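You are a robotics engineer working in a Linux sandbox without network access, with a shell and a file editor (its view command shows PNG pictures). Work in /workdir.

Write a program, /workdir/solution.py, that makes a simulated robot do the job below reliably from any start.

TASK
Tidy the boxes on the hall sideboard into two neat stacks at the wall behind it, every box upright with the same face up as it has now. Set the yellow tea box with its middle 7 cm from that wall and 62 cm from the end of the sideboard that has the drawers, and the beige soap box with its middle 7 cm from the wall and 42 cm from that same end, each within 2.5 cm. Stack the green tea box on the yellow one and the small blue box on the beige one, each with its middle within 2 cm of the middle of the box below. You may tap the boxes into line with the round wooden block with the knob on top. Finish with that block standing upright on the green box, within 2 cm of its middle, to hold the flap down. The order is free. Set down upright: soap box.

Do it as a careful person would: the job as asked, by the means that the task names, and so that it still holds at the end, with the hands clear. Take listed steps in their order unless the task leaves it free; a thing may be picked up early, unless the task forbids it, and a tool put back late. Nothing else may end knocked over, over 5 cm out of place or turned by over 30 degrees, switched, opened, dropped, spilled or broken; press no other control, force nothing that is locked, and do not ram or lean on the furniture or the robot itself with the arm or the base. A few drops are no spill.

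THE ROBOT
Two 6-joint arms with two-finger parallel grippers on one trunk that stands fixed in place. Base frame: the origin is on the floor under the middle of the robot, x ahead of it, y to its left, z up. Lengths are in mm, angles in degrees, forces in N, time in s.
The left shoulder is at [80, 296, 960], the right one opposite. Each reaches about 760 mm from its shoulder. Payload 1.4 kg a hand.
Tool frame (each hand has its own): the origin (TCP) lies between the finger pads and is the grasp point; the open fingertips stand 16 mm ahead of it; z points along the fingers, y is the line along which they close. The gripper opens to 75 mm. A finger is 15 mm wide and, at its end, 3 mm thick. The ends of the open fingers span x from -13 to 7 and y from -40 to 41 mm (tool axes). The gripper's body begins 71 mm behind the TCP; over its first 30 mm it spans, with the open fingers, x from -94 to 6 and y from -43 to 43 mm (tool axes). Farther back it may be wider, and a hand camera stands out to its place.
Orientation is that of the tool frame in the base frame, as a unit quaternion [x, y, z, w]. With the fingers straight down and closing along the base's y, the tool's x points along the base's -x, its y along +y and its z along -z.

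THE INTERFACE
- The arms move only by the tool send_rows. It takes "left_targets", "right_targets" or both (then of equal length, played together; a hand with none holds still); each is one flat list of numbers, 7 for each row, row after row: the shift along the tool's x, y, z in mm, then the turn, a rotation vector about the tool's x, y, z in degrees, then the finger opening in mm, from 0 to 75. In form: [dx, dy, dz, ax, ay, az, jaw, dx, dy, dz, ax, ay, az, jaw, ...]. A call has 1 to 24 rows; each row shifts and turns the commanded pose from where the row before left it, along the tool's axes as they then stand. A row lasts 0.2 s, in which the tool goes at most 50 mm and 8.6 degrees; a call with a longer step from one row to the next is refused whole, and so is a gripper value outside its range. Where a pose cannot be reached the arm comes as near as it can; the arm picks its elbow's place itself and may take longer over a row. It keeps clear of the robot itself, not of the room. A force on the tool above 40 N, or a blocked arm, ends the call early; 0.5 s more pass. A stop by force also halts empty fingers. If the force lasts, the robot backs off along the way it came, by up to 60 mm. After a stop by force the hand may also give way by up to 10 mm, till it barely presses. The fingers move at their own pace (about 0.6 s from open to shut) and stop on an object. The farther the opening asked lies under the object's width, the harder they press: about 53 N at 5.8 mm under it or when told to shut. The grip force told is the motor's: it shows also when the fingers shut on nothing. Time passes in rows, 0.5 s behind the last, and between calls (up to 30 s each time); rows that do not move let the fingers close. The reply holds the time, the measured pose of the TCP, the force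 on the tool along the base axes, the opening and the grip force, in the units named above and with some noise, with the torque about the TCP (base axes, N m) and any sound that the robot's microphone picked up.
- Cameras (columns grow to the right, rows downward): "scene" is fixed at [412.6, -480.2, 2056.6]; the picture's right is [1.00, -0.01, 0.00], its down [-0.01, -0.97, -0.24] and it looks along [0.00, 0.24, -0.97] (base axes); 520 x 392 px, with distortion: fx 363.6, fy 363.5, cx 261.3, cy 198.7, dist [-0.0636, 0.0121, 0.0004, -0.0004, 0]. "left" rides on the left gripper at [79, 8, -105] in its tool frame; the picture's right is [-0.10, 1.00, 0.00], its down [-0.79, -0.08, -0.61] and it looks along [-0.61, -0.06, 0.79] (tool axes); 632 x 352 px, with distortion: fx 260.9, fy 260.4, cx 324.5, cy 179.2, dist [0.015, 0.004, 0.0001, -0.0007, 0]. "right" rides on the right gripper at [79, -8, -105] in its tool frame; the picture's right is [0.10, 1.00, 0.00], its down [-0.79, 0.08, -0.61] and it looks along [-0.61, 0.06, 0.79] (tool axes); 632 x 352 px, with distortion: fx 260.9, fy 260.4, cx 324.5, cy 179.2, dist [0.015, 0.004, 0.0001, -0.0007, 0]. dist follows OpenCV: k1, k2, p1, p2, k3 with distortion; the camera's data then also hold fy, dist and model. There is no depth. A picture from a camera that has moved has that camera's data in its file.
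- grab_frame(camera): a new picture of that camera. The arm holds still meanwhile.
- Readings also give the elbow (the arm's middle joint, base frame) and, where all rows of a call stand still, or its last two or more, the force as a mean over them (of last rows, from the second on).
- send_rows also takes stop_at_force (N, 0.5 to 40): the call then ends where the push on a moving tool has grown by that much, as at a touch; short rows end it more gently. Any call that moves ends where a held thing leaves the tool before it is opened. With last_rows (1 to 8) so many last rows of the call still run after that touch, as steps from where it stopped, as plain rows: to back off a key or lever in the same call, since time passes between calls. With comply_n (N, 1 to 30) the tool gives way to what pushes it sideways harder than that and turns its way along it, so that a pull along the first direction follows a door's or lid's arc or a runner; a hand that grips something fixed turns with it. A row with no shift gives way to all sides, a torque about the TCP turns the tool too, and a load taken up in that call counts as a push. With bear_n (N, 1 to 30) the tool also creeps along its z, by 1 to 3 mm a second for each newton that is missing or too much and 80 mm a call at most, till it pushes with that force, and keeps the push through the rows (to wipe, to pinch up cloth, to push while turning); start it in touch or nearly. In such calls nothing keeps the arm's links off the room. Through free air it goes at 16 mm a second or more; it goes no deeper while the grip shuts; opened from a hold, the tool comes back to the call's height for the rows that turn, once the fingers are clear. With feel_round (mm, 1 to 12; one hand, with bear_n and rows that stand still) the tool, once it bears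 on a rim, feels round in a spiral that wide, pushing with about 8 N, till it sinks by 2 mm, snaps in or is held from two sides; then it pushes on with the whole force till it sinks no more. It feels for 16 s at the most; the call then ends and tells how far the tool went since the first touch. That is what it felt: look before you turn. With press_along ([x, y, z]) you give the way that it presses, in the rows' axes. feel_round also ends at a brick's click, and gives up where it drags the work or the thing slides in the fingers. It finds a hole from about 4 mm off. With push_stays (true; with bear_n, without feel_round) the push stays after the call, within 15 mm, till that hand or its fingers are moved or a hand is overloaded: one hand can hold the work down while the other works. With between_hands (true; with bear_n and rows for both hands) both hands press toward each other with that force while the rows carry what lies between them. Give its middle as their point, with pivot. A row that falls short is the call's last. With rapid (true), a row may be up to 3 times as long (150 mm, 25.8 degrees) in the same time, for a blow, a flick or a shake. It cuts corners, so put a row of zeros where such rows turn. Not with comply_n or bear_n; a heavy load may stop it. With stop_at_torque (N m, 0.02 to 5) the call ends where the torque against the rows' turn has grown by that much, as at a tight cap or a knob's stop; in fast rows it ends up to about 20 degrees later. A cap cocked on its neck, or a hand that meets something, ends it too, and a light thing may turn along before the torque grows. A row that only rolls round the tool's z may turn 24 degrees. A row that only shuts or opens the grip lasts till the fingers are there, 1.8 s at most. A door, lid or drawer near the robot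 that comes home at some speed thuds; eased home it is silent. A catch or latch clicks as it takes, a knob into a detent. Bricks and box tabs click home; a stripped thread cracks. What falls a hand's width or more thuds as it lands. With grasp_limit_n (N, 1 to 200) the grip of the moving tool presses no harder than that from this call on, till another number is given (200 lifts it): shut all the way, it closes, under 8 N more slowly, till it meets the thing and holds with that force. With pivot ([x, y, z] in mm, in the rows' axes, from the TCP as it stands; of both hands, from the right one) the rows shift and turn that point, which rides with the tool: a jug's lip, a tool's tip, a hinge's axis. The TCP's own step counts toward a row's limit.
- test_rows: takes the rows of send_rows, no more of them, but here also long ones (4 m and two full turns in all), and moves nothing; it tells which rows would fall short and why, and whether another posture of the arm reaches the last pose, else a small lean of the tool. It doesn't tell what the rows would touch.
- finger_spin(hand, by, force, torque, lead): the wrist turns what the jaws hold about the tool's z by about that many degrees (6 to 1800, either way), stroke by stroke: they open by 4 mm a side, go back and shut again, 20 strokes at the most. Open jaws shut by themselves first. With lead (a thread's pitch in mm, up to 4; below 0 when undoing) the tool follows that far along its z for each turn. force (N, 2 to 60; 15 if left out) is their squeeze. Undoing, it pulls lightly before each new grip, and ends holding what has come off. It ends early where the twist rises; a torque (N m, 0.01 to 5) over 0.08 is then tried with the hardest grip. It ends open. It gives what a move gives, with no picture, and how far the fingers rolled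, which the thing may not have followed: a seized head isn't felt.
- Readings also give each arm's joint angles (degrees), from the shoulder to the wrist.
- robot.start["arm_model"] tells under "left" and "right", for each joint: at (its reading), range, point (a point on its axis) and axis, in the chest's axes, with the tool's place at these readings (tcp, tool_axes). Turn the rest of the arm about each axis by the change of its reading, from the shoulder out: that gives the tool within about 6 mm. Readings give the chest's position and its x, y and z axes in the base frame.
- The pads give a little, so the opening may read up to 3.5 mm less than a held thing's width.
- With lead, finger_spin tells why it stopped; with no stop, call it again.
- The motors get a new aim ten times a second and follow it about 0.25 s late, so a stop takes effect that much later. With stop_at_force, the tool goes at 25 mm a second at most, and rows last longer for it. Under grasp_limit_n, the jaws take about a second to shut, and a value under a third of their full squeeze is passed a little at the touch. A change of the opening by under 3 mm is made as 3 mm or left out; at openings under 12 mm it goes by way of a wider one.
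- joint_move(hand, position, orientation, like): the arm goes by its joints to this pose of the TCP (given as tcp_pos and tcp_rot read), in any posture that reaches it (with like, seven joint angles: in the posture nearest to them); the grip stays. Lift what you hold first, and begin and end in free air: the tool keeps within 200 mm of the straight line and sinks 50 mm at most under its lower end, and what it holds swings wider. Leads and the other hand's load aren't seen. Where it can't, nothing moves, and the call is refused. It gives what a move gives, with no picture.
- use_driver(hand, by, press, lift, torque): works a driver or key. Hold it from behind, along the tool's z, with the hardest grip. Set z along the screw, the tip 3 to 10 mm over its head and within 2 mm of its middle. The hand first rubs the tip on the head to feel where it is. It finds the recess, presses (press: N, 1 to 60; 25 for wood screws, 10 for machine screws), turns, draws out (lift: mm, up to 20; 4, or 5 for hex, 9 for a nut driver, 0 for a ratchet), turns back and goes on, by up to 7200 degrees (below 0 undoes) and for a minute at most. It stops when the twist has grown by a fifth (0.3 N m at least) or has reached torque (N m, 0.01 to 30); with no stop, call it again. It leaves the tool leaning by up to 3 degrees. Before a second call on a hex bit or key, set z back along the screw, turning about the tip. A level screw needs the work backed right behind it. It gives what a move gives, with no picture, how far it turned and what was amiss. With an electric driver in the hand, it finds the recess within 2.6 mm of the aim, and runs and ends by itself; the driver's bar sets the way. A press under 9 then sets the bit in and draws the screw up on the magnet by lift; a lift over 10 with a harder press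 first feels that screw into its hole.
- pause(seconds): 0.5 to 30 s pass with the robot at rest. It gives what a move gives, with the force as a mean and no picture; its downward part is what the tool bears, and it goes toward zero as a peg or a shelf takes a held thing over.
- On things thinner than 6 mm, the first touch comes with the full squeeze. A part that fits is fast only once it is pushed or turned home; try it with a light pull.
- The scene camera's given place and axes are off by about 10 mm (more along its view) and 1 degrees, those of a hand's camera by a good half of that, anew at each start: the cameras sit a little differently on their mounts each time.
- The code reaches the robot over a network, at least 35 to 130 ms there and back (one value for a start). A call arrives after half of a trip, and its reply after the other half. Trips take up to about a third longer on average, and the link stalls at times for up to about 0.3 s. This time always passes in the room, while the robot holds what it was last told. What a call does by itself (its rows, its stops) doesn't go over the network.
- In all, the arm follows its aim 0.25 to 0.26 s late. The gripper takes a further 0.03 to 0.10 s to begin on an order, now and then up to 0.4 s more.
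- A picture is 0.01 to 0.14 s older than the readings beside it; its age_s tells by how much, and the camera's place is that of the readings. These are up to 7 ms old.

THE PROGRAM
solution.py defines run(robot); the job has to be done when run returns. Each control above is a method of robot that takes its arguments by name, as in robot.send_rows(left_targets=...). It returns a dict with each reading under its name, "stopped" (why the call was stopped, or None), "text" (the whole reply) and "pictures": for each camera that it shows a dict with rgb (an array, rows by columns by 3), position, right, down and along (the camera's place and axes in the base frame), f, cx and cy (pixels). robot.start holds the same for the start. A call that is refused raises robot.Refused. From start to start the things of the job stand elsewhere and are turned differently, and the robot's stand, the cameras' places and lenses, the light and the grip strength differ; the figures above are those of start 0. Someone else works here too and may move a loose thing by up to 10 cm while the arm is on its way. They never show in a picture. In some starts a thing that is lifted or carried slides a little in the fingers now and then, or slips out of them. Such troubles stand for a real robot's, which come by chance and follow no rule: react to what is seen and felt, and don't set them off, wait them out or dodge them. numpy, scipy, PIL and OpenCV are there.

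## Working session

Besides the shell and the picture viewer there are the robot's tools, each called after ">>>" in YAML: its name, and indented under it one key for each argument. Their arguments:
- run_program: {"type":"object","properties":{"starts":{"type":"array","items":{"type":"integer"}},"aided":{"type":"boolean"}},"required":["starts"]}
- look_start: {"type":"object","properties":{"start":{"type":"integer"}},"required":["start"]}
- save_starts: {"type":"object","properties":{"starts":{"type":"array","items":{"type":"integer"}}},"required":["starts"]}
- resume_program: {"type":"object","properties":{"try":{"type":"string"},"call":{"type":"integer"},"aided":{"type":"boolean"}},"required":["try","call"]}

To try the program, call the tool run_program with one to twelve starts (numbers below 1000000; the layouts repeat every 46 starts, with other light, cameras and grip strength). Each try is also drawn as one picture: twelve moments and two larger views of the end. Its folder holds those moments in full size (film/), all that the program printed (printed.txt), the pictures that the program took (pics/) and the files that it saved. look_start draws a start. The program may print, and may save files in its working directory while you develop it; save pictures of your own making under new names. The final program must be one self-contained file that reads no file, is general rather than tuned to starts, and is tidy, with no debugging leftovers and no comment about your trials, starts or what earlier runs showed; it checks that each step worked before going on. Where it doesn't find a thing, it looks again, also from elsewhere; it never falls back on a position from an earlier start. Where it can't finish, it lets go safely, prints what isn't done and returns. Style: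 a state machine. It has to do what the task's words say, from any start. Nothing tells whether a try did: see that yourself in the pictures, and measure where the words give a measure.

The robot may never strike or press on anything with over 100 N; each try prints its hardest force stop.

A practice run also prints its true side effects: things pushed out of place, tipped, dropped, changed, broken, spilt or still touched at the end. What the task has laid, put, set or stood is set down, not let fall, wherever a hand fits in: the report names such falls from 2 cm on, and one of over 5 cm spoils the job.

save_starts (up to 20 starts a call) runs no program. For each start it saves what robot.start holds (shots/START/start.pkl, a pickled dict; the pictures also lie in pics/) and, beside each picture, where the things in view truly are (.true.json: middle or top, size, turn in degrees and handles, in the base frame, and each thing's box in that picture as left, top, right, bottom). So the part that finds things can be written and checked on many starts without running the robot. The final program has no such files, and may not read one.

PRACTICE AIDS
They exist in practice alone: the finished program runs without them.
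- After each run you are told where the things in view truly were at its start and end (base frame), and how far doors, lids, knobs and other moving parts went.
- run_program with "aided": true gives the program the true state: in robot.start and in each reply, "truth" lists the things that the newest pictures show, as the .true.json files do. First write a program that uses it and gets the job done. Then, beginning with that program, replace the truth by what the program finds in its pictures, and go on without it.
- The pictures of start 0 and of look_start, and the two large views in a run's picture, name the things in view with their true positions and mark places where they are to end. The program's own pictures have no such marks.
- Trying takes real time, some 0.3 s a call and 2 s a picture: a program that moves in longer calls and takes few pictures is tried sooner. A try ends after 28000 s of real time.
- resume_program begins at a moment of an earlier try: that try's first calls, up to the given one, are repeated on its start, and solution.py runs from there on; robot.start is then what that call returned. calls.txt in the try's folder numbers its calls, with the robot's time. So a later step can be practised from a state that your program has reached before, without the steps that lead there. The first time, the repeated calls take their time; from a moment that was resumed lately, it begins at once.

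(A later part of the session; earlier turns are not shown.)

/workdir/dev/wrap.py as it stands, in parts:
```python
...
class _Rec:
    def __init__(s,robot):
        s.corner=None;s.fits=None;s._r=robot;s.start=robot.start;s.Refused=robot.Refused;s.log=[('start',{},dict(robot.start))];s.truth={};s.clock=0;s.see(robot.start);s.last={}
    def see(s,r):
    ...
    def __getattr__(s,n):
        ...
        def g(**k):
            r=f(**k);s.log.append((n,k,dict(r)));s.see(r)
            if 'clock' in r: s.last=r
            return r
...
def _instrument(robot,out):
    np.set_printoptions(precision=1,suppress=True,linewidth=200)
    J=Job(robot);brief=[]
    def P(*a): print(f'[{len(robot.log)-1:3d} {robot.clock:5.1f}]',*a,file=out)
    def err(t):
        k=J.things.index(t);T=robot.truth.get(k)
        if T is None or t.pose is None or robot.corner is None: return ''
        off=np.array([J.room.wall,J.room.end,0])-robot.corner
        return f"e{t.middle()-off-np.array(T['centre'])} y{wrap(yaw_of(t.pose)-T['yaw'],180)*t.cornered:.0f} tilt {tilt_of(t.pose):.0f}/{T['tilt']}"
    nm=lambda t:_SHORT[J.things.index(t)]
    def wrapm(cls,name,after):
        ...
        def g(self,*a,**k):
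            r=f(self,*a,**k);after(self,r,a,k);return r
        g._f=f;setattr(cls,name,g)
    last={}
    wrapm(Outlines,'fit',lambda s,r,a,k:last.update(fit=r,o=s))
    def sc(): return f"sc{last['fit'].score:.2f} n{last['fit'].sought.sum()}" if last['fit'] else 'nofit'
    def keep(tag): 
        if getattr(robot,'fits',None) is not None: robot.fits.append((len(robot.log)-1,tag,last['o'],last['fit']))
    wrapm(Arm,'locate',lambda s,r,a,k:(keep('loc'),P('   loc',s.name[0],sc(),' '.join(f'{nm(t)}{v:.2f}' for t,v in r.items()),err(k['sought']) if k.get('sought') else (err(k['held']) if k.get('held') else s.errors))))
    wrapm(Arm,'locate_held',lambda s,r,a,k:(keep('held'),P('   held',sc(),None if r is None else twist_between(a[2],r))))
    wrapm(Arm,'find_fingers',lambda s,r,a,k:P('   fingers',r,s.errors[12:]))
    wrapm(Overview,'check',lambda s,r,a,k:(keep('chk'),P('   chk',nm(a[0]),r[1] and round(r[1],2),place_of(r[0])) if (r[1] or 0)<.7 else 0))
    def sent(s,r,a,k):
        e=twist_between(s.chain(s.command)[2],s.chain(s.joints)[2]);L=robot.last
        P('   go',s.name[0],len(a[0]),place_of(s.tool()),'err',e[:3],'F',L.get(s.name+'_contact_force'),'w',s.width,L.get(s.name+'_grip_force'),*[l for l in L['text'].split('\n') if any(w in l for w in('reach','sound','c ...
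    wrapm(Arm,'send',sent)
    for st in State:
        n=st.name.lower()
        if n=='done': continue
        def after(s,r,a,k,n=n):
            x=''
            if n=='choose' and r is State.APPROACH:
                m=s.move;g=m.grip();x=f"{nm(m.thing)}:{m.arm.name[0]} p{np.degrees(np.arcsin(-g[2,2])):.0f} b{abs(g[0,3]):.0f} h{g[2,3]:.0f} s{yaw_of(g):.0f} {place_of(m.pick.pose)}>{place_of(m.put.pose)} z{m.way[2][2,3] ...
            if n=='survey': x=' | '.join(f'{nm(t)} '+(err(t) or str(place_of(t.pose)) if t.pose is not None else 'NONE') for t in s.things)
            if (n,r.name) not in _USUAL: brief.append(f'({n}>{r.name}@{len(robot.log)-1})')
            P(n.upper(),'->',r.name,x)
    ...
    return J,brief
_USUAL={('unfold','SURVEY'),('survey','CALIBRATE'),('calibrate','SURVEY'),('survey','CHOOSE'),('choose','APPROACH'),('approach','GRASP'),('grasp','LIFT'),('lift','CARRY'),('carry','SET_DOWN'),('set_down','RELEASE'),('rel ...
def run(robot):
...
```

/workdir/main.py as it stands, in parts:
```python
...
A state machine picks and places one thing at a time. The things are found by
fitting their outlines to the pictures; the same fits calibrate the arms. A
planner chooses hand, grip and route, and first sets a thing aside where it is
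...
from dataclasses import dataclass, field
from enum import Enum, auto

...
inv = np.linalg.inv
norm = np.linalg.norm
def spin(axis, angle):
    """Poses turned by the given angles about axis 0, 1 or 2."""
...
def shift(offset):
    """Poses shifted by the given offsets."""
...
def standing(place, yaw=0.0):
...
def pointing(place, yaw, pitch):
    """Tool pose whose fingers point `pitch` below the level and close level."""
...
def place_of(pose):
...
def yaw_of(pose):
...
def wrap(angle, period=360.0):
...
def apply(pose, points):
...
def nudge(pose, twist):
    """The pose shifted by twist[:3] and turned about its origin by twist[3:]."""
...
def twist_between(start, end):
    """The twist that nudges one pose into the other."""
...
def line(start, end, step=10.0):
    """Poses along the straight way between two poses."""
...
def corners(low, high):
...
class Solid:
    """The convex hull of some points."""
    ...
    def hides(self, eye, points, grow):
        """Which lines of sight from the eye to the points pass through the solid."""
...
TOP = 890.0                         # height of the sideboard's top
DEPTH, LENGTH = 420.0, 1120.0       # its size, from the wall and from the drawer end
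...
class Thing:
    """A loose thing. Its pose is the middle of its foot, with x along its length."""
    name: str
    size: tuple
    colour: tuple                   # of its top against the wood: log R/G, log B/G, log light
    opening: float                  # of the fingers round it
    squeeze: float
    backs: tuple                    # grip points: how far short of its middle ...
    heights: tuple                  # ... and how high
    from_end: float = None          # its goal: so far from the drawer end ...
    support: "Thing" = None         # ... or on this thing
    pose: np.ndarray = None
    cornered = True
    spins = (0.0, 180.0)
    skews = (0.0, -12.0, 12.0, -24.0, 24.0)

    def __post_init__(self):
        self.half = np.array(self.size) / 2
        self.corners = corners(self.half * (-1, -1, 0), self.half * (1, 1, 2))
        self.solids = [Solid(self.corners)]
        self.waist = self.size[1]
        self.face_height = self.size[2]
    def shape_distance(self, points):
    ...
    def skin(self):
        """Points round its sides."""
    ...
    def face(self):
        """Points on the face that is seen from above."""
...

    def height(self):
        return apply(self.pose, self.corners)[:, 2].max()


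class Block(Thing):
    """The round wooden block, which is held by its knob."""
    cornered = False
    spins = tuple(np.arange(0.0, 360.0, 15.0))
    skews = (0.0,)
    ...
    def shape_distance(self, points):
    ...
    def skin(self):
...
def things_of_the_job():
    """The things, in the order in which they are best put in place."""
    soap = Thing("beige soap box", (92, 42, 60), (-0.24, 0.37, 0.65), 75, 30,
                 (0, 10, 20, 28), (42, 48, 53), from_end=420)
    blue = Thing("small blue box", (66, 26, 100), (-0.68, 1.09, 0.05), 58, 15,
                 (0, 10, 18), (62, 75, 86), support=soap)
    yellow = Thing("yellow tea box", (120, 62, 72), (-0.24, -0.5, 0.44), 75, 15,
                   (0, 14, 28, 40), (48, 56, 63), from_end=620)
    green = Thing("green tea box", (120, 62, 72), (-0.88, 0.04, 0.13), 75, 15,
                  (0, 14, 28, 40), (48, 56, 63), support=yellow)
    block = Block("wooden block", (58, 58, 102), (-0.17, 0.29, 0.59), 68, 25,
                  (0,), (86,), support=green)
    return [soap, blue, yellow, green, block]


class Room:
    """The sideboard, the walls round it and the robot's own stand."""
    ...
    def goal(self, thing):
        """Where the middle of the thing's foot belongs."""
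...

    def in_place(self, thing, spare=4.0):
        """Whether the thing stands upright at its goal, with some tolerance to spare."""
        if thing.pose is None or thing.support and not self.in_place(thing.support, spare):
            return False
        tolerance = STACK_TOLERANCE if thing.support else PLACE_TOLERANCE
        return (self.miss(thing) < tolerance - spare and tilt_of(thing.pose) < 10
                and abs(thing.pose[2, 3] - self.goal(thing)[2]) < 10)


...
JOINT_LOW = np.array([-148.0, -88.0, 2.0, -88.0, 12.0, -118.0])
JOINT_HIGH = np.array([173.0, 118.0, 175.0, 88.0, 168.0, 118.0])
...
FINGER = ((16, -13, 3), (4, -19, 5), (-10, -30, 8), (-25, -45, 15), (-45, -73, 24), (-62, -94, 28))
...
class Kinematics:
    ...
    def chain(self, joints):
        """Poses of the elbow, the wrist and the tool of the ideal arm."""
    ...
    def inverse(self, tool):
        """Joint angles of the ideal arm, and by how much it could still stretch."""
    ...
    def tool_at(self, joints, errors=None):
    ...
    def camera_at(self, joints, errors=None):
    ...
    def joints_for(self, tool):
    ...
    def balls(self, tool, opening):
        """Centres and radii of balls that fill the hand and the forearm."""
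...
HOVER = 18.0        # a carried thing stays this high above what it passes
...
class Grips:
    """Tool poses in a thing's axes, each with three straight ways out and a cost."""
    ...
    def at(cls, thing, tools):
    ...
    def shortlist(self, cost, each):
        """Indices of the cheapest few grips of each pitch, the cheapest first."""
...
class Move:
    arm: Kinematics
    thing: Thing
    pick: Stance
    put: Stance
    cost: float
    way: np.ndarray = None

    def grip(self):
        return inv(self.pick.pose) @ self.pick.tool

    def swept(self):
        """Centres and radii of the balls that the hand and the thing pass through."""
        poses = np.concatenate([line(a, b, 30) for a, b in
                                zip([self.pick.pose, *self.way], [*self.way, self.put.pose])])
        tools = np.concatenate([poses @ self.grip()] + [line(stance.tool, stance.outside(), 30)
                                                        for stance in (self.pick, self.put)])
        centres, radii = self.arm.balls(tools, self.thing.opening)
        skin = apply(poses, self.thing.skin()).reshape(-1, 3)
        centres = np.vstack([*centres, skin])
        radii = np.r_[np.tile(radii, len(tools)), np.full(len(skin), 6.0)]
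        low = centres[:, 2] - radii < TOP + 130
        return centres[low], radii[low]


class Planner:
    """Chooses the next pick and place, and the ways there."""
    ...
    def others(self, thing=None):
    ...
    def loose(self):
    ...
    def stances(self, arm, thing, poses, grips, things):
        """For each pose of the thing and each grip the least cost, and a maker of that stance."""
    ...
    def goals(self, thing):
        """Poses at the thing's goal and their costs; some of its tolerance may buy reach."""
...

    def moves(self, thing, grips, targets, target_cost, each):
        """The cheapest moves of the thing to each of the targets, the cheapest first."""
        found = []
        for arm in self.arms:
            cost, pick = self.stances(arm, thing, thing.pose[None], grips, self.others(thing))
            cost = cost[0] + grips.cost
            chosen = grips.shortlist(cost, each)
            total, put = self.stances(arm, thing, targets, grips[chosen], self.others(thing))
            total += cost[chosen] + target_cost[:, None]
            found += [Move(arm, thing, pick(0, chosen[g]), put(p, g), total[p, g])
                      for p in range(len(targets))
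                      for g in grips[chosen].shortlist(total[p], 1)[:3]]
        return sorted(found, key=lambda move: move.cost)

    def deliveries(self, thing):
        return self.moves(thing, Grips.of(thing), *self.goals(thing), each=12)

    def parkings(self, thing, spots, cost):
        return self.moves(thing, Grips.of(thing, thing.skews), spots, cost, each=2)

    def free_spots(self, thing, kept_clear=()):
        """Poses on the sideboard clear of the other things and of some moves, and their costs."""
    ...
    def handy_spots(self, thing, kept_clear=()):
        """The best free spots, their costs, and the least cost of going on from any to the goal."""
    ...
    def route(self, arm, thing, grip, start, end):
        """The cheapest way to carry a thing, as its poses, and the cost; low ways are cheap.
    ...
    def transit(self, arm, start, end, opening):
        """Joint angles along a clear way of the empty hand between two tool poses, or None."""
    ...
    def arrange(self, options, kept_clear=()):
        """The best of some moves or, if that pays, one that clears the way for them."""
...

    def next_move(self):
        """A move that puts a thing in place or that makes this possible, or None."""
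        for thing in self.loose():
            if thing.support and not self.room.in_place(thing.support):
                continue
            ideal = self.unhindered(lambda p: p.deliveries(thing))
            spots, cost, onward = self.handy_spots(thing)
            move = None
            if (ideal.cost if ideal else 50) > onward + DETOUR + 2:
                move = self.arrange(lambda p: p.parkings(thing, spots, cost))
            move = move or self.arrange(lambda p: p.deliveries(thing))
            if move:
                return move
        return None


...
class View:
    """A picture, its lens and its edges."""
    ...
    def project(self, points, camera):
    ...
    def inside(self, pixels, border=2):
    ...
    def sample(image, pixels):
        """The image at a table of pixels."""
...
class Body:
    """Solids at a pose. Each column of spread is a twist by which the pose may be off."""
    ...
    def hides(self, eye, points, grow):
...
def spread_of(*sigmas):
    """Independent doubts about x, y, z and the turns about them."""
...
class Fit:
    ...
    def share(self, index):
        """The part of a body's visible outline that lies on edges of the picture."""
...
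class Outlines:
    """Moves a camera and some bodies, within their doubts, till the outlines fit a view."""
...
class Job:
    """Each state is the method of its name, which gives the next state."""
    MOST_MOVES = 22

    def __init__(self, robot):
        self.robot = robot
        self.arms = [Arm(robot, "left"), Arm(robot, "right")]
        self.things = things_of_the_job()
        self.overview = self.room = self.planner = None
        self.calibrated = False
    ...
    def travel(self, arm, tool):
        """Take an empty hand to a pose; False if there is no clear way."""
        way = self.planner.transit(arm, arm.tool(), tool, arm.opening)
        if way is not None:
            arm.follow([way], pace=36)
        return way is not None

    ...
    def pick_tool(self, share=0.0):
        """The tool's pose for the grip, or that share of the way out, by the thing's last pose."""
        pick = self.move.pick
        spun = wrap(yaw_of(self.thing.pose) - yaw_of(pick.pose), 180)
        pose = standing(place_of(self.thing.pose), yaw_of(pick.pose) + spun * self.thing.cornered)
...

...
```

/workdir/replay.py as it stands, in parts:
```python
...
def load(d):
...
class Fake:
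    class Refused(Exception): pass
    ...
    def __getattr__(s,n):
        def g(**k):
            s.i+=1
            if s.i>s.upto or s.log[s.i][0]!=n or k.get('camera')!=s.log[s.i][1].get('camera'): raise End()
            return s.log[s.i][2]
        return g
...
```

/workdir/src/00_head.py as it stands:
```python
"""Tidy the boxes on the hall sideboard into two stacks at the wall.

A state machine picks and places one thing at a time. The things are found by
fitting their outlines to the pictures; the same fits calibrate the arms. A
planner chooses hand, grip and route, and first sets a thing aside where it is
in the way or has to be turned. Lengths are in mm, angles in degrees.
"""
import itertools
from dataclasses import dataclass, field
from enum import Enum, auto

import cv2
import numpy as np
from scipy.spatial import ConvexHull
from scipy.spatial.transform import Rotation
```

View /workdir/pics/a.png

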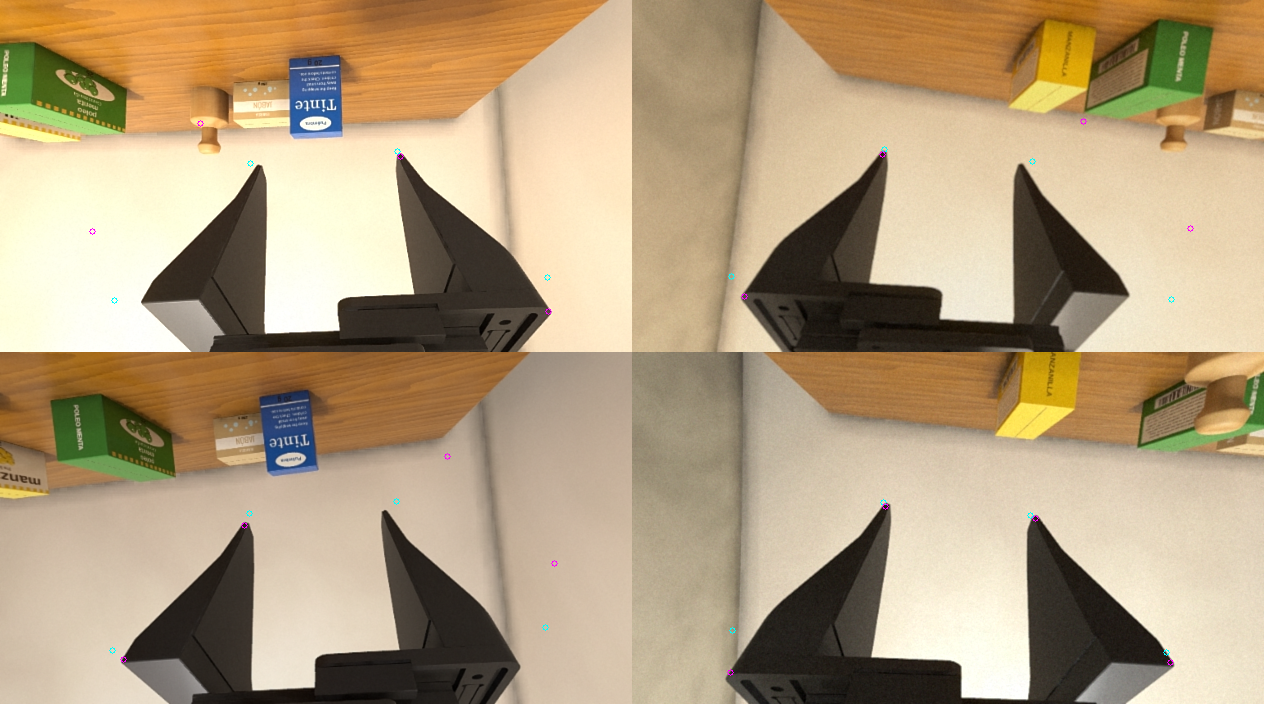

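```bash
cd /workdir && cp -r src src_v1 && python - <<'E'
import re
def sub(f,a,b,n=1):
    s=open(f).read();assert s.count(a)>=1,(f,a);open(f,'w').write(s.replace(a,b) if n==0 else s.replace(a,b,n))
W='src/20_world.py'
sub(W,'''    size: tuple
    colour''','''    size: tuple
    mass: float                     # kg
    colour''')
sub(W,'''    pose: np.ndarray = None
    cornered''','''    pose: np.ndarray = None
    accepted: bool = False          # it was in place when last seen
    cornered''')
sub(W,'(92, 42, 60), ','(92, 42, 60), 0.25, ');sub(W,'(66, 26, 100), ','(66, 26, 100), 0.03, ');sub(W,'(120, 62, 72), ','(120, 62, 72), 0.05, ',0);sub(W,'(58, 58, 102), ','(58, 58, 102), 0.14, ')
sub(W,'''    def height(self):
        return apply(self.pose, self.corners)[:, 2].max()
''','''    def height(self):
        return apply(self.pose, self.corners)[:, 2].max()

    def bears(self, other):
        """Whether the other thing stands on this one."""
        foot = place_of(other.pose)
        return other is not self and foot[2] > self.height() - 10 and self.distance(foot) < 5
''')
sub(W,'''    def in_place(self, thing, spare=4.0):
        """Whether the thing stands upright at its goal, with some tolerance to spare."""
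        if thing.pose is None or thing.support and not self.in_place(thing.support, spare):
            return False
''','''    def in_place(self, thing):
        """Whether the thing stands upright at its goal, with some tolerance to spare."""
        if thing.pose is None or thing.support and not self.in_place(thing.support):
            return False
        spare = 1.5 if thing.accepted else 4.5
''')

P='src/40_planner.py'
sub(P,'''    cost: float
    way: np.ndarray = None
''','''    cost: float
    delivers: bool              # it ends at the thing's goal
    way: np.ndarray = None
''')
sub(P,'def moves(self, thing, grips, targets, target_cost, each):','def moves(self, thing, grips, targets, target_cost, delivers):')
sub(P,'grips.shortlist(cost, each)\n            total','grips.shortlist(cost, 12 if delivers else 2)\n            total')
sub(P,'put(p, g), total[p, g])\n','put(p, g), total[p, g], delivers)\n')
sub(P,'*self.goals(thing), each=12)','*self.goals(thing), delivers=True)')
sub(P,'spots, cost, each=2)','spots, cost, delivers=False)')
sub(P,'''    def next_move(self):
        """A move that puts a thing in place or that makes this possible, or None."""
        for thing in self.loose():
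            if thing.support and not self.room.in_place(thing.support):
                continue
''','''    def next_move(self):
        """A move that puts a thing in place or that makes this possible, or None."""
        for thing in reversed(self.loose()):
            if thing.pose[2, 3] > TOP + 20 and any(t.bears(thing) for t in self.loose()):
                spots, cost, _ = self.handy_spots(thing)
                return self.arrange(lambda p: p.parkings(thing, spots, cost))
        for thing in self.loose():
            if thing.support and not self.room.in_place(thing.support):
                continue
''')
open(P,'a').write('''
    def onward(self, move, grip):
        """The rest of a move for the grip as it truly is, else a way to a free spot, or None."""
        arm, thing = move.arm, move.thing
        grips = Grips.at(thing, grip[None])
        start = standing(place_of(thing.pose), yaw_of(thing.pose))
        options = [(*self.free_spots(thing), False)]
        if not move.delivers:
            options.insert(0, (move.put.pose[None], np.zeros(1), False))
        elif thing.support is None or self.room.in_place(thing.support):
            options.insert(0, (*self.goals(thing), True))
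        options.append((shift((TOP - start[2, 3]) * Z) @ start @ spin(2, [0]), np.zeros(1), False))
        for targets, target_cost, delivers in options:
            cost, put = self.stances(arm, thing, targets, grips, self.others(thing))
            cost = cost[:, 0] + target_cost
            for p in np.argsort(cost)[:min(np.isfinite(cost).sum(), 6)]:
                way, price = self.route(arm, thing, grip, start, put(p, 0).pose)
                if way is not None:
                    return Move(arm, thing, move.pick, put(p, 0), cost[p] + price, delivers, way)
        return None
''')
E
cat > src/60_scene.py <<'E'

# ---------------------------------------------------------- finding the things

BOARD = [Solid(corners((-DEPTH, -LENGTH, -0.1), (-2, 0, 0)))]


def board_of(room):
    return Body(BOARD, shift((room.wall, room.end, TOP)))


class Overview:
    """A picture of the sideboard from a known camera pose; screens hide parts of it."""
    CELL = 3.0
    PROOF = 0.6         # the least proof that a thing is there
    UNSEEN = 0.7        # what it counts for that a hidden thing was there before
    COLOUR_DOUBT = np.array([0.16, 0.3, 0.25])

    def __init__(self, view, camera, screens, room=None):
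        self.view, self.camera, self.screens, self.room = view, camera, screens, room

    def plan_view(self, low, high, level):
        """A grid of points at one level, their colours, and which of them are in the picture."""
        x, y = np.meshgrid(*(np.arange(a, b, self.CELL) for a, b in zip(low, high)), indexing="ij")
        points = np.dstack([x, y, np.full(x.shape, level)])
        pixels = self.view.project(points, self.camera)
        return points, self.view.sample(self.view.colour, pixels), self.view.inside(pixels)

    def find_sideboard(self):
        """Fix the room and the camera's pose by the rectangle that is redder than all round it."""
        points, colour, seen = self.plan_view((100, -1200), (1100, 1200), TOP)
        redness = cv2.GaussianBlur(colour[..., 0] - colour[..., 1], (0, 0), 3)
        cells = int(DEPTH / self.CELL), int(LENGTH / self.CELL)
        merit = 0
        for axis in (0, 1):
            size = (cells[1], 1) if axis == 0 else (1, cells[0])
            rise = cv2.boxFilter(np.gradient(redness, axis=axis) * seen, -1, size, normalize=False)
            merit += np.roll(rise, cells[axis] // 2, axis) - np.roll(rise, -cells[axis] // 2, axis)
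        middle = points[np.unravel_index(merit.argmax(), merit.shape)]
        board = board_of(Room(middle[0] + DEPTH / 2, middle[1] + LENGTH / 2))
        board.spread = spread_of(15, 15, 0, 0, 0, 0)
        camera = Body([], self.camera, spread_of(8, 8, 25, 1.2, 1.2, 1.2))
        fit = Outlines(self.view, camera, [board], self.screens, spacing=3).fit()
        if fit and fit.score > 0.3:
            self.camera, self.room = fit.poses[0], Room(*place_of(fit.poses[1])[:2])

    def board_view(self, level):
        room = self.room
        return self.plan_view((room.wall - DEPTH - 30, room.end - LENGTH),
                              (room.wall + 15, room.end), level)

    @cached_property
    def wood(self):
        _, colour, seen = self.board_view(TOP)
        return np.median(colour[seen], 0)

    def likeness(self, thing, colour):
        """How well colours match the thing's top, from 0 to 1."""
        off = (colour - self.wood - thing.colour) / self.COLOUR_DOUBT
        return (1 / (1 + ((off ** 2).sum(-1) / 4) ** 2)).astype(np.float32)

    def candidates(self, thing, below, others):
        """Free poses on the sideboard or on a thing at which a like patch lies, the best first."""
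        level = below.height() if below else TOP
        points, colour, seen = self.board_view(level + thing.face_height)
        likeness = self.likeness(thing, colour) * seen
        feet = points - thing.face_height * Z
        free = below.distance(feet) < 3 if below else np.ones(seen.shape, bool)
        for other in others:
            free &= other.distance(feet + 20 * Z) > 5
        cells = np.arange(-26, 27) * self.CELL
        grid = np.dstack([*np.meshgrid(cells, cells, indexing="ij"),
                          np.full((len(cells),) * 2, thing.face_height - 15)])
        yaws, maps = np.arange(0, 180, 10 if thing.cornered else 180), []
        for yaw in yaws:
            gap = thing.shape_distance(grid @ spin(2, yaw)[:3, :3])
            inner, ring = gap < 0, (gap > 3) & (gap < 12)
            off_wall = feet[..., 0] + grid[inner, 0].max() < self.room.wall + 6
            maps.append(cv2.filter2D(likeness, -1, inner / inner.sum() - 0.7 * ring / ring.sum())
                        * (free & off_wall))
        merit, turn = np.max(maps, 0), np.argmax(maps, 0)
        poses = []
        while len(poses) < 4 and merit.max() > 0.15:
            best = np.unravel_index(merit.argmax(), merit.shape)
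            poses.append(standing(feet[best], yaws[turn[best]]))
            merit[norm(points - points[best], axis=2) < 30] = 0
        return poses

    def check(self, thing, pose, others):
        """Fit the thing near a pose: the fitted pose, and the proof (None if it is hidden)."""
        screens = self.screens + [Body(t.solids, t.pose) for t in others]
        body = Body(thing.solids, pose, spread_of(4, 4, 0, 0, 0, 5))
        points = apply(pose, thing.face())
        shown = ~np.any([s.hides(place_of(self.camera), points, 3) for s in screens], 0)
        shown &= self.view.inside(self.view.project(points, self.camera))
        if shown.mean() < 0.3:
            return pose, None
        fit = Outlines(self.view, Body([], self.camera), [body], screens, spacing=1.5).fit(tries=2)
        if fit is None:
            return pose, None
        pixels = self.view.project(apply(fit.poses[1], thing.face()[shown]), self.camera)
        likeness = self.likeness(thing, self.view.sample(self.view.colour, pixels[None]))
        return fit.poses[1], float(np.sqrt(likeness.mean() * fit.share(0)))

    def find(self, thing, others):
        """The thing's pose, where it was or elsewhere, or None."""
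        best = (None, self.PROOF)
        if thing.pose is not None:
            pose, proof = self.check(thing, thing.pose, others)
            if any(thing.bears(t) for t in others):
                return pose if (proof or 0) > self.UNSEEN else thing.pose
            if proof is None or proof > self.PROOF:
                best = (pose, (proof or self.UNSEEN) + 0.03)
        if best[1] < 0.85:
            for below in [None] + [t for t in others if t is thing.support]:
                for pose in self.candidates(thing, below, others):
                    pose, proof = self.check(thing, pose, others)
                    if (proof or 0) > best[1]:
                        best = (pose, proof)
        return best[0]

E
cat > src/70_arm.py <<'E'

# --------------------------------------------------------- moving and looking

FINGERTIPS = np.array([(4.0, -39.7, 14.0), (4.0, 39.7, 14.0)])     # wide open, in tool axes
PALM = Solid(corners((-94, -52, -90), (8, 52, -60)))


class Interrupted(Exception):
    """A motion was stopped before its end."""


def read_pose(reply, name):
    pose = shift(reply[f"{name}_tcp_pos"])
    pose[:3, :3] = Rotation.from_quat(reply[f"{name}_tcp_rot"]).as_matrix()
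    return pose


def stride(start, end):
    """The length of a step between two poses, with a degree counted as 6 mm."""
    twist = twist_between(start, end)
    return max(norm(twist[:3]), 6 * norm(twist[3:]))


class Arm(Kinematics):
    """One arm of the robot with its gripper and its camera."""
    DRIFT = np.r_[np.full(6, 0.1), np.full(3, 0.7), np.full(3, 0.3), np.zeros(6)]
    FRICTION = np.array([0.22, 0.5, 0.6, 0.45, 0.4, 0.3])     # how far a moving joint trails
    SOFTNESS = np.array([7, 7, 7, 45, 45, 45]) / 1000         # how far it gives, per kg mm

    def __init__(self, robot, name):
        camera = View(robot.start["pictures"][name]).pose
        super().__init__(name, inv(read_pose(robot.start, name)) @ camera)
        self.robot = robot
        self.read(robot.start)
        self.command = self.joints
        self.opening = 75.0
        self.carry(0.0)

    def read(self, reply):
        self.joints = self.inverse(read_pose(reply, self.name))[0]
        self.width = reply[f"{self.name}_grip_width"]

    def tool(self):
        return self.tool_at(self.joints)

    def carry(self, mass, middle=(0, 0, 0)):
        """From now on allow for a load with its middle at a point in tool axes."""
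        self.mass, self.middle, self.bias = mass, np.array([middle], float), np.zeros(6)

    def sag(self, joints):
        """How far each joint gives under the load."""
        trials = joints[..., None, :] + np.vstack([np.zeros(6), np.degrees(1e-4) * np.eye(6)])
        heights = apply(self.chain(trials)[2], self.middle)[..., 0, 2]
        return self.mass * self.SOFTNESS * (heights[..., :1] - heights[..., 1:]) / 1e-4

    def send(self, aims, **options):
        """Play the rows that lead the command through some joint angles."""
        path = [self.command]
        for aim in np.clip(aims, JOINT_LOW + 0.3, JOINT_HIGH - 0.3):
            rows = int(stride(*self.chain(np.array([path[-1], aim]))[2]) / 44) + 1
            path += list(np.linspace(path[-1], aim, rows + 1)[1:])
        for first in range(0, len(path) - 1, 24):
            part = np.array(path[first:first + 25])
            poses = self.chain(part)[2]
            rows = [[*twist_between(np.eye(4), step), self.opening]
                    for step in inv(poses[:-1]) @ poses[1:]]
            reply = self.robot.send_rows(**{f"{self.name}_targets": np.ravel(rows).tolist()},
                                         **options)
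            self.read(reply)
            self.command = self.joints if reply["stopped"] else part[-1]
            if reply["stopped"]:
                raise Interrupted(reply["stopped"])

    def follow(self, legs, pace):
        """Go along legs of joint angles at `pace` mm a row, easing in and out of each.

        The command leads each joint by its friction, and lets go of that lead at the end.
        """
        aims = [self.joints]
        for leg in legs:
            poses = self.chain(leg)[2]
            marks = np.cumsum([0] + [stride(a, b) + 1e-6 for a, b in zip(poses, poses[1:])])
            if marks[-1] > 0.5:
                speeds = np.ones(int(marks[-1] / pace) + 2)
                speeds[[0, -1]] = 0.5
                ticks = np.cumsum(speeds) / speeds.sum() * marks[-1]
                aims += list(np.array([np.interp(ticks, marks, joint) for joint in leg.T]).T)
        aims = np.array(aims + aims[-1:] * 2)
        leads = np.zeros_like(aims)
        for i in range(1, len(aims) - 1):
            leads[i] = np.clip(leads[i - 1] + 3 * (aims[i] - aims[i - 1]),
                               -self.FRICTION, self.FRICTION)
        self.send((aims + leads - self.sag(aims) + self.bias)[1:])

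    def move(self, tools, pace=20):
        """Go in straight lines through tool poses."""
        self.follow([self.joints_for(line(a, b)) for a, b in zip([self.tool(), *tools], tools)],
                    pace)

    def settle(self, tool, tolerance):
        """Close in on a pose to within a tolerance along the tool's axes."""
        for attempt in range(3):
            off = twist_between(np.eye(4), inv(tool) @ self.tool())
            if (abs(off[:3]) < tolerance).all() and norm(off[3:]) < 2:
                return
            if attempt:
                self.bias = np.clip(self.bias + 0.7 * (self.joints_for(tool) - self.joints), -2, 2)
            self.move([tool], pace=10)

    def set_opening(self, opening, **options):
        self.opening = float(opening)
        self.send([self.command] * 2, **options)

    def rest(self):
        """From close by, take the home pose exactly, so that the command is known again."""
        home = self.chain(self.home)[2]
        self.read(self.robot.joint_move(
            hand=self.name, position=place_of(home).tolist(),
            orientation=Rotation.from_matrix(home[:3, :3]).as_quat().tolist()))
        self.command = self.home
        self.carry(0.0)

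    def finger_screen(self, tool):
        fingers = [Solid([(x, side * (self.width / 2 + y), z) for z, back, thick in FINGER
                          for x in (back, 7) for y in (0, thick)]) for side in (-1, 1)]
        return Body(fingers + [PALM], tool)

    def screen(self):
        """The hand and the arm, which hide things from the other cameras."""
        centres, radii = self.balls(self.tool(), self.width)
        points = centres[:, None] + 0.75 * radii[:, None, None] * corners((-1,) * 3, (1,) * 3)
        upper = np.array([points[-1], points[-1] - centres[-1] + self.shoulder])
        parts = np.split(points, [36, len(points) - 5]) + [upper]
        return Body([Solid(part.reshape(-1, 3)) for part in parts], np.eye(4))

    def picture(self):
        view = View(self.robot.grab_frame(camera=self.name)["pictures"][self.name])
        self.joints = self.inverse(view.pose @ inv(self.mount))[0]
        return view

    def slope(self, function):
        """How a function of the errors changes with each of them."""
        base = function(self.errors)
        return np.array([(function(self.errors + 0.01 * unit) - base) / 0.01
                         for unit in np.eye(len(self.errors))]).T

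    def find_fingers(self, view):
        """Learn how the camera sits from the open fingertips, seen against the bright wall."""
        def expected(errors):
            return view.project(FINGERTIPS, nudge(self.mount, errors[12:])).ravel()
        dark = view.light < 0.5 * np.median(view.light[view.rows // 2:])
        _, labels = cv2.connectedComponents(
            cv2.morphologyEx(dark.astype(np.uint8), cv2.MORPH_OPEN, np.ones((3, 3))))
        pixels = np.argwhere(np.isin(labels, labels[-25]) & (labels > 0))[:, ::-1]
        seen = []
        for tip in expected(self.errors).reshape(2, 2):
            near = pixels[abs(pixels - tip).max(1) < 45]
            if len(near) == 0:
                return False
            seen += list(near[near[:, 1] < near[:, 1].min() + 5].mean(0))
        slope = self.slope(expected)
        off = seen - expected(self.errors)
        weight = inv(slope @ self.covariance @ slope.T + 1.5 * np.eye(4))
        if off @ weight @ off > 25:
            return False
        gain = self.covariance @ slope.T @ weight
        self.errors = self.errors + gain @ off
        self.covariance = self.covariance - gain @ slope @ self.covariance
        return True

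    def locate(self, view, room, things, held=None, sought=None):
        """Correct the arm's errors and the things' poses by a view.

        Gives, for each thing in view, the share of its outline that was found.
        """
        self.covariance = self.covariance + np.diag(self.DRIFT ** 2)
        root = np.linalg.cholesky(self.covariance)
        pose = self.camera_at(self.joints)
        slope = self.slope(lambda errors: twist_between(pose, self.camera_at(self.joints, errors)))
        bodies = [Body(t.solids, t.pose, spread_of(1.5, 1.5, 0, 0, 0, 1.5) * (1 + (t is sought)))
                  for t in things]
        screens = [self.finger_screen(self.tool())]
        if held:
            screens.append(Body(held.solids, held.pose))
        fit = Outlines(view, Body([], pose, slope @ root), bodies + [board_of(room)], screens).fit()
        if fit is None or fit.score < 0.35 or fit.found.sum() < 30:
            return {}
        self.errors = self.errors + root @ fit.steps[0]
        self.covariance = root @ fit.covariances[0] @ root.T
        shares = {t: fit.share(i) for i, t in enumerate(things) if fit.sought[i] > 15}
        for thing, pose in zip(things, fit.poses[1:]):
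            if shares.get(thing, 0) > 0.45:
                thing.pose = pose
        return shares

    def locate_held(self, view, thing, grip):
        """The tool's pose in the axes of the thing that it holds, or None if that isn't seen."""
        pose, best = inv(grip), None
        for doubt in (4, 12):
            turns = np.c_[Y * 0.9 * doubt, X * 0.7, Z * 0.7, pose[:3, 2]]
            spread = np.c_[spread_of(0.8 * doubt, 0.7, 0.8 * doubt, 0, 0, 0),
                           np.r_[np.cross(np.radians(turns.T), place_of(pose)).T, turns]]
            fit = Outlines(view, Body([], nudge(self.mount, self.errors[12:])),
                           [Body(thing.solids, pose, spread)], [self.finger_screen(np.eye(4))]).fit()
            if fit and fit.score > (best.score + 0.08 if best else 0.4):
                best = fit
            if best and best.score > 0.7:
                break
        return inv(best.poses[1]) if best else None

E
sed -i 's/^from enum import Enum, auto/from enum import Enum, auto\nfrom functools import cached_property/' src/00_head.py
cat > src/80_machine.py <<'E'

# ------------------------------------------------------------ the state machine

class State(Enum):
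    UNFOLD = auto()
    SURVEY = auto()
    SEARCH = auto()
    CALIBRATE = auto()
    CHOOSE = auto()
    APPROACH = auto()
    GRASP = auto()
    LIFT = auto()
    CARRY = auto()
    LOWER = auto()
    SET_DOWN = auto()
    RELEASE = auto()
    WITHDRAW = auto()
    RECOVER = auto()
    VERIFY = auto()
    GIVE_UP = auto()
    DONE = auto()


class Job:
    """Each state is the method of its name, which gives the next state."""
    LIMITS = {State.CHOOSE: 26, State.SEARCH: 4, State.RECOVER: 10}

    def __init__(self, robot):
        self.robot = robot
        self.arms = [Arm(robot, "left"), Arm(robot, "right")]
        self.things = things_of_the_job()
        self.room = self.camera = None      # the sideboard and the scene camera's true pose
        self.visits = dict.fromkeys(State, 0)
        self.move = None                    # the pick and place in hand
        self.grip = None                    # the tool's pose in the axes of the held thing
        self.stages = 0                     # how often the held thing has been moved on

    def run(self):
        state = State.UNFOLD
        while state is not State.DONE:
            self.visits[state] += 1
            if self.visits[state] > self.LIMITS.get(state, np.inf):
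                state = State.GIVE_UP
            try:
                state = getattr(self, state.name.lower())()
            except (Interrupted, self.robot.Refused):
                state = State.DONE if state is State.GIVE_UP else State.RECOVER

    # Helpers

    @property
    def arm(self):
        return self.move.arm

    @property
    def thing(self):
        return self.move.thing

    @property
    def planner(self):
        return Planner(self.room, self.things, self.arms)

    def known(self, but=None):
        return [t for t in self.things if t.pose is not None and t is not but]

    def travel(self, arm, tool):
        """Take an empty hand to a pose; False if there is no clear way."""
        way = self.planner.transit(arm, arm.tool(), tool, arm.opening)
        if way is not None:
            arm.follow([way], pace=36)
        return way is not None

    def go_home(self, arm):
        if not (self.room and self.travel(arm, arm.tool_at(arm.home))):
            arm.move([shift(max(TOP + 130 - arm.tool()[2, 3], 0) * Z) @ arm.tool()], pace=24)
            arm.follow([np.linspace(arm.joints, arm.home, 30)], pace=30)
        arm.rest()

    def look(self, arm, sought=None):
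        return arm.locate(arm.picture(), self.room, self.known(), sought=sought)

    def overview(self):
        view = View(self.robot.grab_frame(camera="scene")["pictures"]["scene"])
        overview = Overview(view, self.camera if self.room else view.pose,
                            [arm.screen() for arm in self.arms], self.room)
        if self.room is None:
            overview.find_sideboard()
            self.room, self.camera = overview.room, overview.camera
        return overview

    def seek(self, overview):
        """Look for the things whose places are unknown, the most colourful first."""
        for thing in sorted(self.things, key=lambda t: -norm(t.colour[:2])):
            if thing.pose is None:
                thing.pose = overview.find(thing, self.known())

    def disturbed(self, but=None):
        """Whether the scene camera shows that things have been moved; follows them."""
        overview, moved = self.overview(), False
        for thing in reversed(self.known(but)):
            pose = overview.find(thing, self.known(thing))
            if pose is not None and norm(place_of(pose) - place_of(thing.pose)) > 10:
                thing.pose, moved = pose, True
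        return moved

    def pick_tool(self, outside=0.0):
        """The tool's pose for the grip, or that share of the way out, by the thing's last pose."""
        pick = self.move.pick
        spun = wrap(yaw_of(self.thing.pose) - yaw_of(pick.pose), 180)
        pose = standing(place_of(self.thing.pose), yaw_of(pick.pose) + spun * self.thing.cornered)
        return pose @ inv(pick.pose) @ shift(outside * pick.lead) @ pick.tool

    def holds(self):
        return self.grip is not None and -6 < self.arm.width - self.thing.waist < 14

    def look_at_load(self):
        """Measure how the thing sits in the fingers, and where the hand is."""
        arm, thing = self.arm, self.thing
        view = arm.picture()
        grip = arm.locate_held(view, thing, self.grip)
        if grip is not None:
            self.grip = grip
        thing.pose = arm.tool() @ inv(self.grip)
        arm.locate(view, self.room, self.known(thing), held=thing)
        thing.pose = arm.tool() @ inv(self.grip)

    # States

    def unfold(self):
        for arm in self.arms:
            self.go_home(arm)
        return State.SURVEY

    def survey(self):
        """Find the sideboard and every thing from above."""
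        overview = self.overview()
        if self.room is None:
            return State.SEARCH
        for thing in reversed(self.known()):
            thing.pose = overview.find(thing, self.known(thing))
        self.seek(overview)
        if len(self.known()) < len(self.things):
            return State.SEARCH
        for thing in self.things:
            thing.accepted = self.room.in_place(thing)
        return State.CHOOSE if self.visits[State.CALIBRATE] else State.CALIBRATE

    def search(self):
        """Look again with each arm elsewhere, from above and through the hand's camera."""
        for arm, inward in itertools.product(self.arms, (200, -60)):
            place = (330, arm.shoulder[1] + arm.side * inward, TOP + 290)
            lookout = arm.joints_for(pointing(place, arm.side * inward / 12, 55))
            arm.follow([np.linspace(arm.joints, lookout, 30)], pace=36)
            overview = self.overview()
            if self.room:
                self.seek(overview)
                view = arm.picture()
                arm.locate(view, self.room, self.known())
                self.seek(Overview(view, arm.camera_at(arm.joints),
                                   [arm.finger_screen(arm.tool())], self.room))
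            arm.follow([np.linspace(arm.joints, arm.home, 30)], pace=36)
            if len(self.known()) == len(self.things):
                return State.CHOOSE if self.visits[State.CALIBRATE] else State.CALIBRATE
        return State.SURVEY

    def calibrate(self):
        """Learn each arm's errors from a few views of the things."""
        for arm in self.arms:
            view = arm.picture()
            arm.find_fingers(view)
            arm.locate(view, self.room, self.known())
            nearest = sorted(self.known(), key=lambda t: abs(t.middle()[1] - arm.shoulder[1]))
            target = np.mean([t.middle() for t in nearest[:2]], 0)
            for distance, yaw, pitch in ((130, -15, 62), (60, 25, 42)):
                tool = (standing((*target[:2], TOP + 175), arm.side * yaw)
                        @ pointing(-distance * X, 0, pitch))
                if self.travel(arm, tool):
                    self.look(arm)
            self.go_home(arm)
        return State.SURVEY

    def choose(self):
        if all(self.room.in_place(t) for t in self.things):
            return State.VERIFY
        self.move = self.planner.next_move()
        return State.APPROACH if self.move else State.GIVE_UP

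    def approach(self):
        """Go before the thing, and make sure that it and its neighbours are still there."""
        arm, thing = self.arm, self.thing
        arm.opening = thing.opening
        if not self.travel(arm, self.pick_tool(outside=1)) or self.disturbed():
            return State.WITHDRAW
        mouth = 1 - 12 / norm(self.move.pick.lead)
        for attempt in range(4):
            before = place_of(thing.pose)
            if self.look(arm, thing).get(thing, 0) < 0.4:
                break
            if attempt and norm(place_of(thing.pose) - before) < 4:
                arm.settle(self.pick_tool(mouth), (6, 1.5, 8))
                return State.GRASP
            arm.move([self.pick_tool(mouth)], pace=10)
        return State.WITHDRAW

    def grasp(self):
        arm, thing = self.arm, self.thing
        arm.move([self.pick_tool()], pace=12)
        if self.look(arm, thing).get(thing, 1) < 0.25:
            return State.RELEASE
        arm.settle(self.pick_tool(), (3, 2, 3))
        grip = self.move.grip() @ inv(self.pick_tool()) @ arm.tool()
        self.grip = spin(2, -yaw_of(grip)) @ grip
        self.grip[1, 3] = 0.0
        arm.set_opening(0, grasp_limit_n=thing.squeeze)
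        return State.LIFT if self.holds() else State.RELEASE

    def lift(self):
        arm, thing = self.arm, self.thing
        arm.carry(thing.mass, apply(inv(self.grip), thing.half[None] * Z)[0])
        lifted = shift(HOVER * Z) @ arm.tool()
        arm.move([lifted], pace=8)
        arm.settle(lifted, (5, 5, 5))
        self.stages = 0
        return State.CARRY

    def carry(self):
        """Check the load and the scene, then go one stage: before the stack, or above the goal."""
        arm, thing = self.arm, self.thing
        self.look_at_load()
        if not self.holds():
            return State.RECOVER
        self.disturbed(but=thing)
        self.stages += 1
        move = self.planner.onward(self.move, self.grip) if self.stages < 9 else None
        if move is None:
            return State.LOWER
        self.move = move
        before, above = (stride(pose @ self.grip, arm.tool()) for pose in move.way[-2:])
        if above < 25:
            return State.SET_DOWN
        tools = (move.way[-1:] if before < 25 else move.way[:-1]) @ self.grip
        arm.move(tools)
        arm.settle(tools[-1], (6, 5, 6))
        return State.CARRY

    def lower(self):
        """With no sound way on, bring the thing down where it is."""
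        arm, thing = self.arm, self.thing
        outline = apply(thing.pose, thing.skin())
        level = max([TOP] + [t.height() for t in self.known(thing)
                             if t.distance(outline * (1, 1, 0) + t.middle() * Z).min() < 0])
        drop = level - apply(thing.pose, thing.corners)[:, 2].min()
        arm.carry(0.0)
        arm.move([shift(drop * Z) @ arm.tool()], pace=8)
        thing.pose = standing((*place_of(thing.pose)[:2], level), yaw_of(thing.pose))
        return State.RELEASE

    def set_down(self):
        arm, thing, pose = self.arm, self.thing, self.move.put.pose
        tool = pose @ self.grip
        arm.settle(shift(HOVER * Z) @ tool, (5, 2.5, 5))
        arm.move([shift(4 * Z) @ tool], pace=6)
        arm.carry(0.0)
        for depth in (2, 6):
            arm.move([shift(-depth * Z) @ tool], pace=4)
            if arm.tool()[2, 3] < tool[2, 3] + 2.5:
                break
        held = arm.tool() @ inv(self.grip)
        thing.pose = standing((*place_of(held)[:2], pose[2, 3]), yaw_of(held))
        return State.RELEASE

    def release(self):
        """Open the fingers, draw them straight out, and look at what they have left."""
        arm = self.arm
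        arm.carry(0.0)
        arm.set_opening(self.thing.opening)
        self.grip = None
        stance = min(self.move.pick, self.move.put,
                     key=lambda s: norm(place_of(s.tool) - place_of(arm.tool())))
        arm.move([shift(stance.lead) @ arm.tool()], pace=12)
        self.look(arm, self.thing)
        return State.WITHDRAW

    def withdraw(self):
        self.go_home(self.arm)
        return State.SURVEY

    def recover(self):
        """After a stop or a loss: go on with what is still held, or clear the hands away."""
        if self.holds():
            return State.CARRY
        if self.grip is not None:
            arm, thing = self.arm, self.thing
            arm.carry(0.0)
            arm.set_opening(75)
            self.grip = None
            arm.move([shift(50 * Z) @ arm.tool() @ shift(-70 * Z)], pace=12)
            thing.pose = None
        return State.UNFOLD

    def verify(self):
        """Look at the stacks from the side as well."""
        for base in (t for t in self.things if t.support is None):
            arm = min(self.arms, key=lambda a: abs(a.shoulder[1] - base.middle()[1]))
            if self.travel(arm, pointing(base.middle() + (-250, 0, 130), 0, 10)):
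                self.look(arm)
            self.go_home(arm)
        return State.DONE if all(self.room.in_place(t) for t in self.things) else State.SURVEY

    def give_up(self):
        """Say what is left, let go safely and clear the hands away."""
        left = [t.name for t in self.things if not (self.room and self.room.in_place(t))]
        print("Not done, these are not in place:", ", ".join(left))
        if self.holds():
            self.lower()
            self.release()
        self.unfold()
        return State.DONE


def run(robot):
    Job(robot).run()
E
python - <<'E'
def sub(f,a,b):
    s=open(f).read();assert a in s,(f,a);open(f,'w').write(s.replace(a,b))
D='/workdir/dev/wrap.py'
sub(D,"e=twist_between(s.chain(s.command)[2],s.chain(s.joints)[2]);L=robot.last","e=twist_between(s.chain(s.command+s.sag(s.command)-s.bias)[2],s.chain(s.joints)[2]);L=robot.last")
sub(D,"r=f(**k);s.log.append((n,k,dict(r)));s.see(r)","""try: r=f(**k)
            except s.Refused as e:
                s.log.append((n,k,dict(refused=str(e))));s.notes.append(f'REFUSED@{len(s.log)-1} {str(e)[:150]}');raise
            s.log.append((n,k,dict(r)));s.see(r)
            odd=[l for l in r.get('text','').split('\\n') if l[:4] not in('left','righ','ches','cloc','trut','take') and l]
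            if r.get('stopped') or odd: s.notes.append(f"@{len(s.log)-1}:{r.get('stopped') or ''} {' '.join(odd)[:110] if not r.get('stopped') else ''}")""")
sub(D,"s.corner=None;","s.notes=[];s.corner=None;")
sub(D,"J=Job(robot);brief=[]","J=Job(robot);brief=robot.notes")
sub(D,"if (n,r.name) not in _USUAL","if n=='carry' and r is not State.RECOVER: x=f'{s.move.delivers} {place_of(s.move.put.pose)} grip{place_of(s.grip)} p{np.degrees(np.arcsin(-s.grip[2,2])):.0f}'\n            if (n,r.name) not in _USUAL")
sub(D,"('carry','SET_DOWN'),","('carry','SET_DOWN'),('carry','CARRY'),")
sub(D,"    wrapm(Arm,'send',sent)\n","    wrapm(Arm,'send',sent)\n    wrapm(Job,'disturbed',lambda s,r,a,k:r and (brief.append(f'MOVED@{len(robot.log)-1}'),P('   MOVED',' | '.join(f'{nm(t)} {err(t)}' for t in s.known()))))\n")
sub(D,"None if r is None else twist_between(a[2],r))))","None if r is None else twist_between(a[2],r)),(r is None or stride(a[2],r)>36 or norm(place_of(r)-place_of(a[2]))>7) and brief.append(f'SLID@{len(robot.log)-1}'+('?' if r is None else str(twist_between(a[2],r)[[0,2,4]])))))")
sub('/workdir/replay.py',"            return s.log[s.i][2]","            if 'refused' in s.log[s.i][2]: raise s.Refused()\n            return s.log[s.i][2]")
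E
python build.py wrap && python -c "import solution" && python -m pyflakes main.py 2>/dev/null | head
```

```text
(no output)
```

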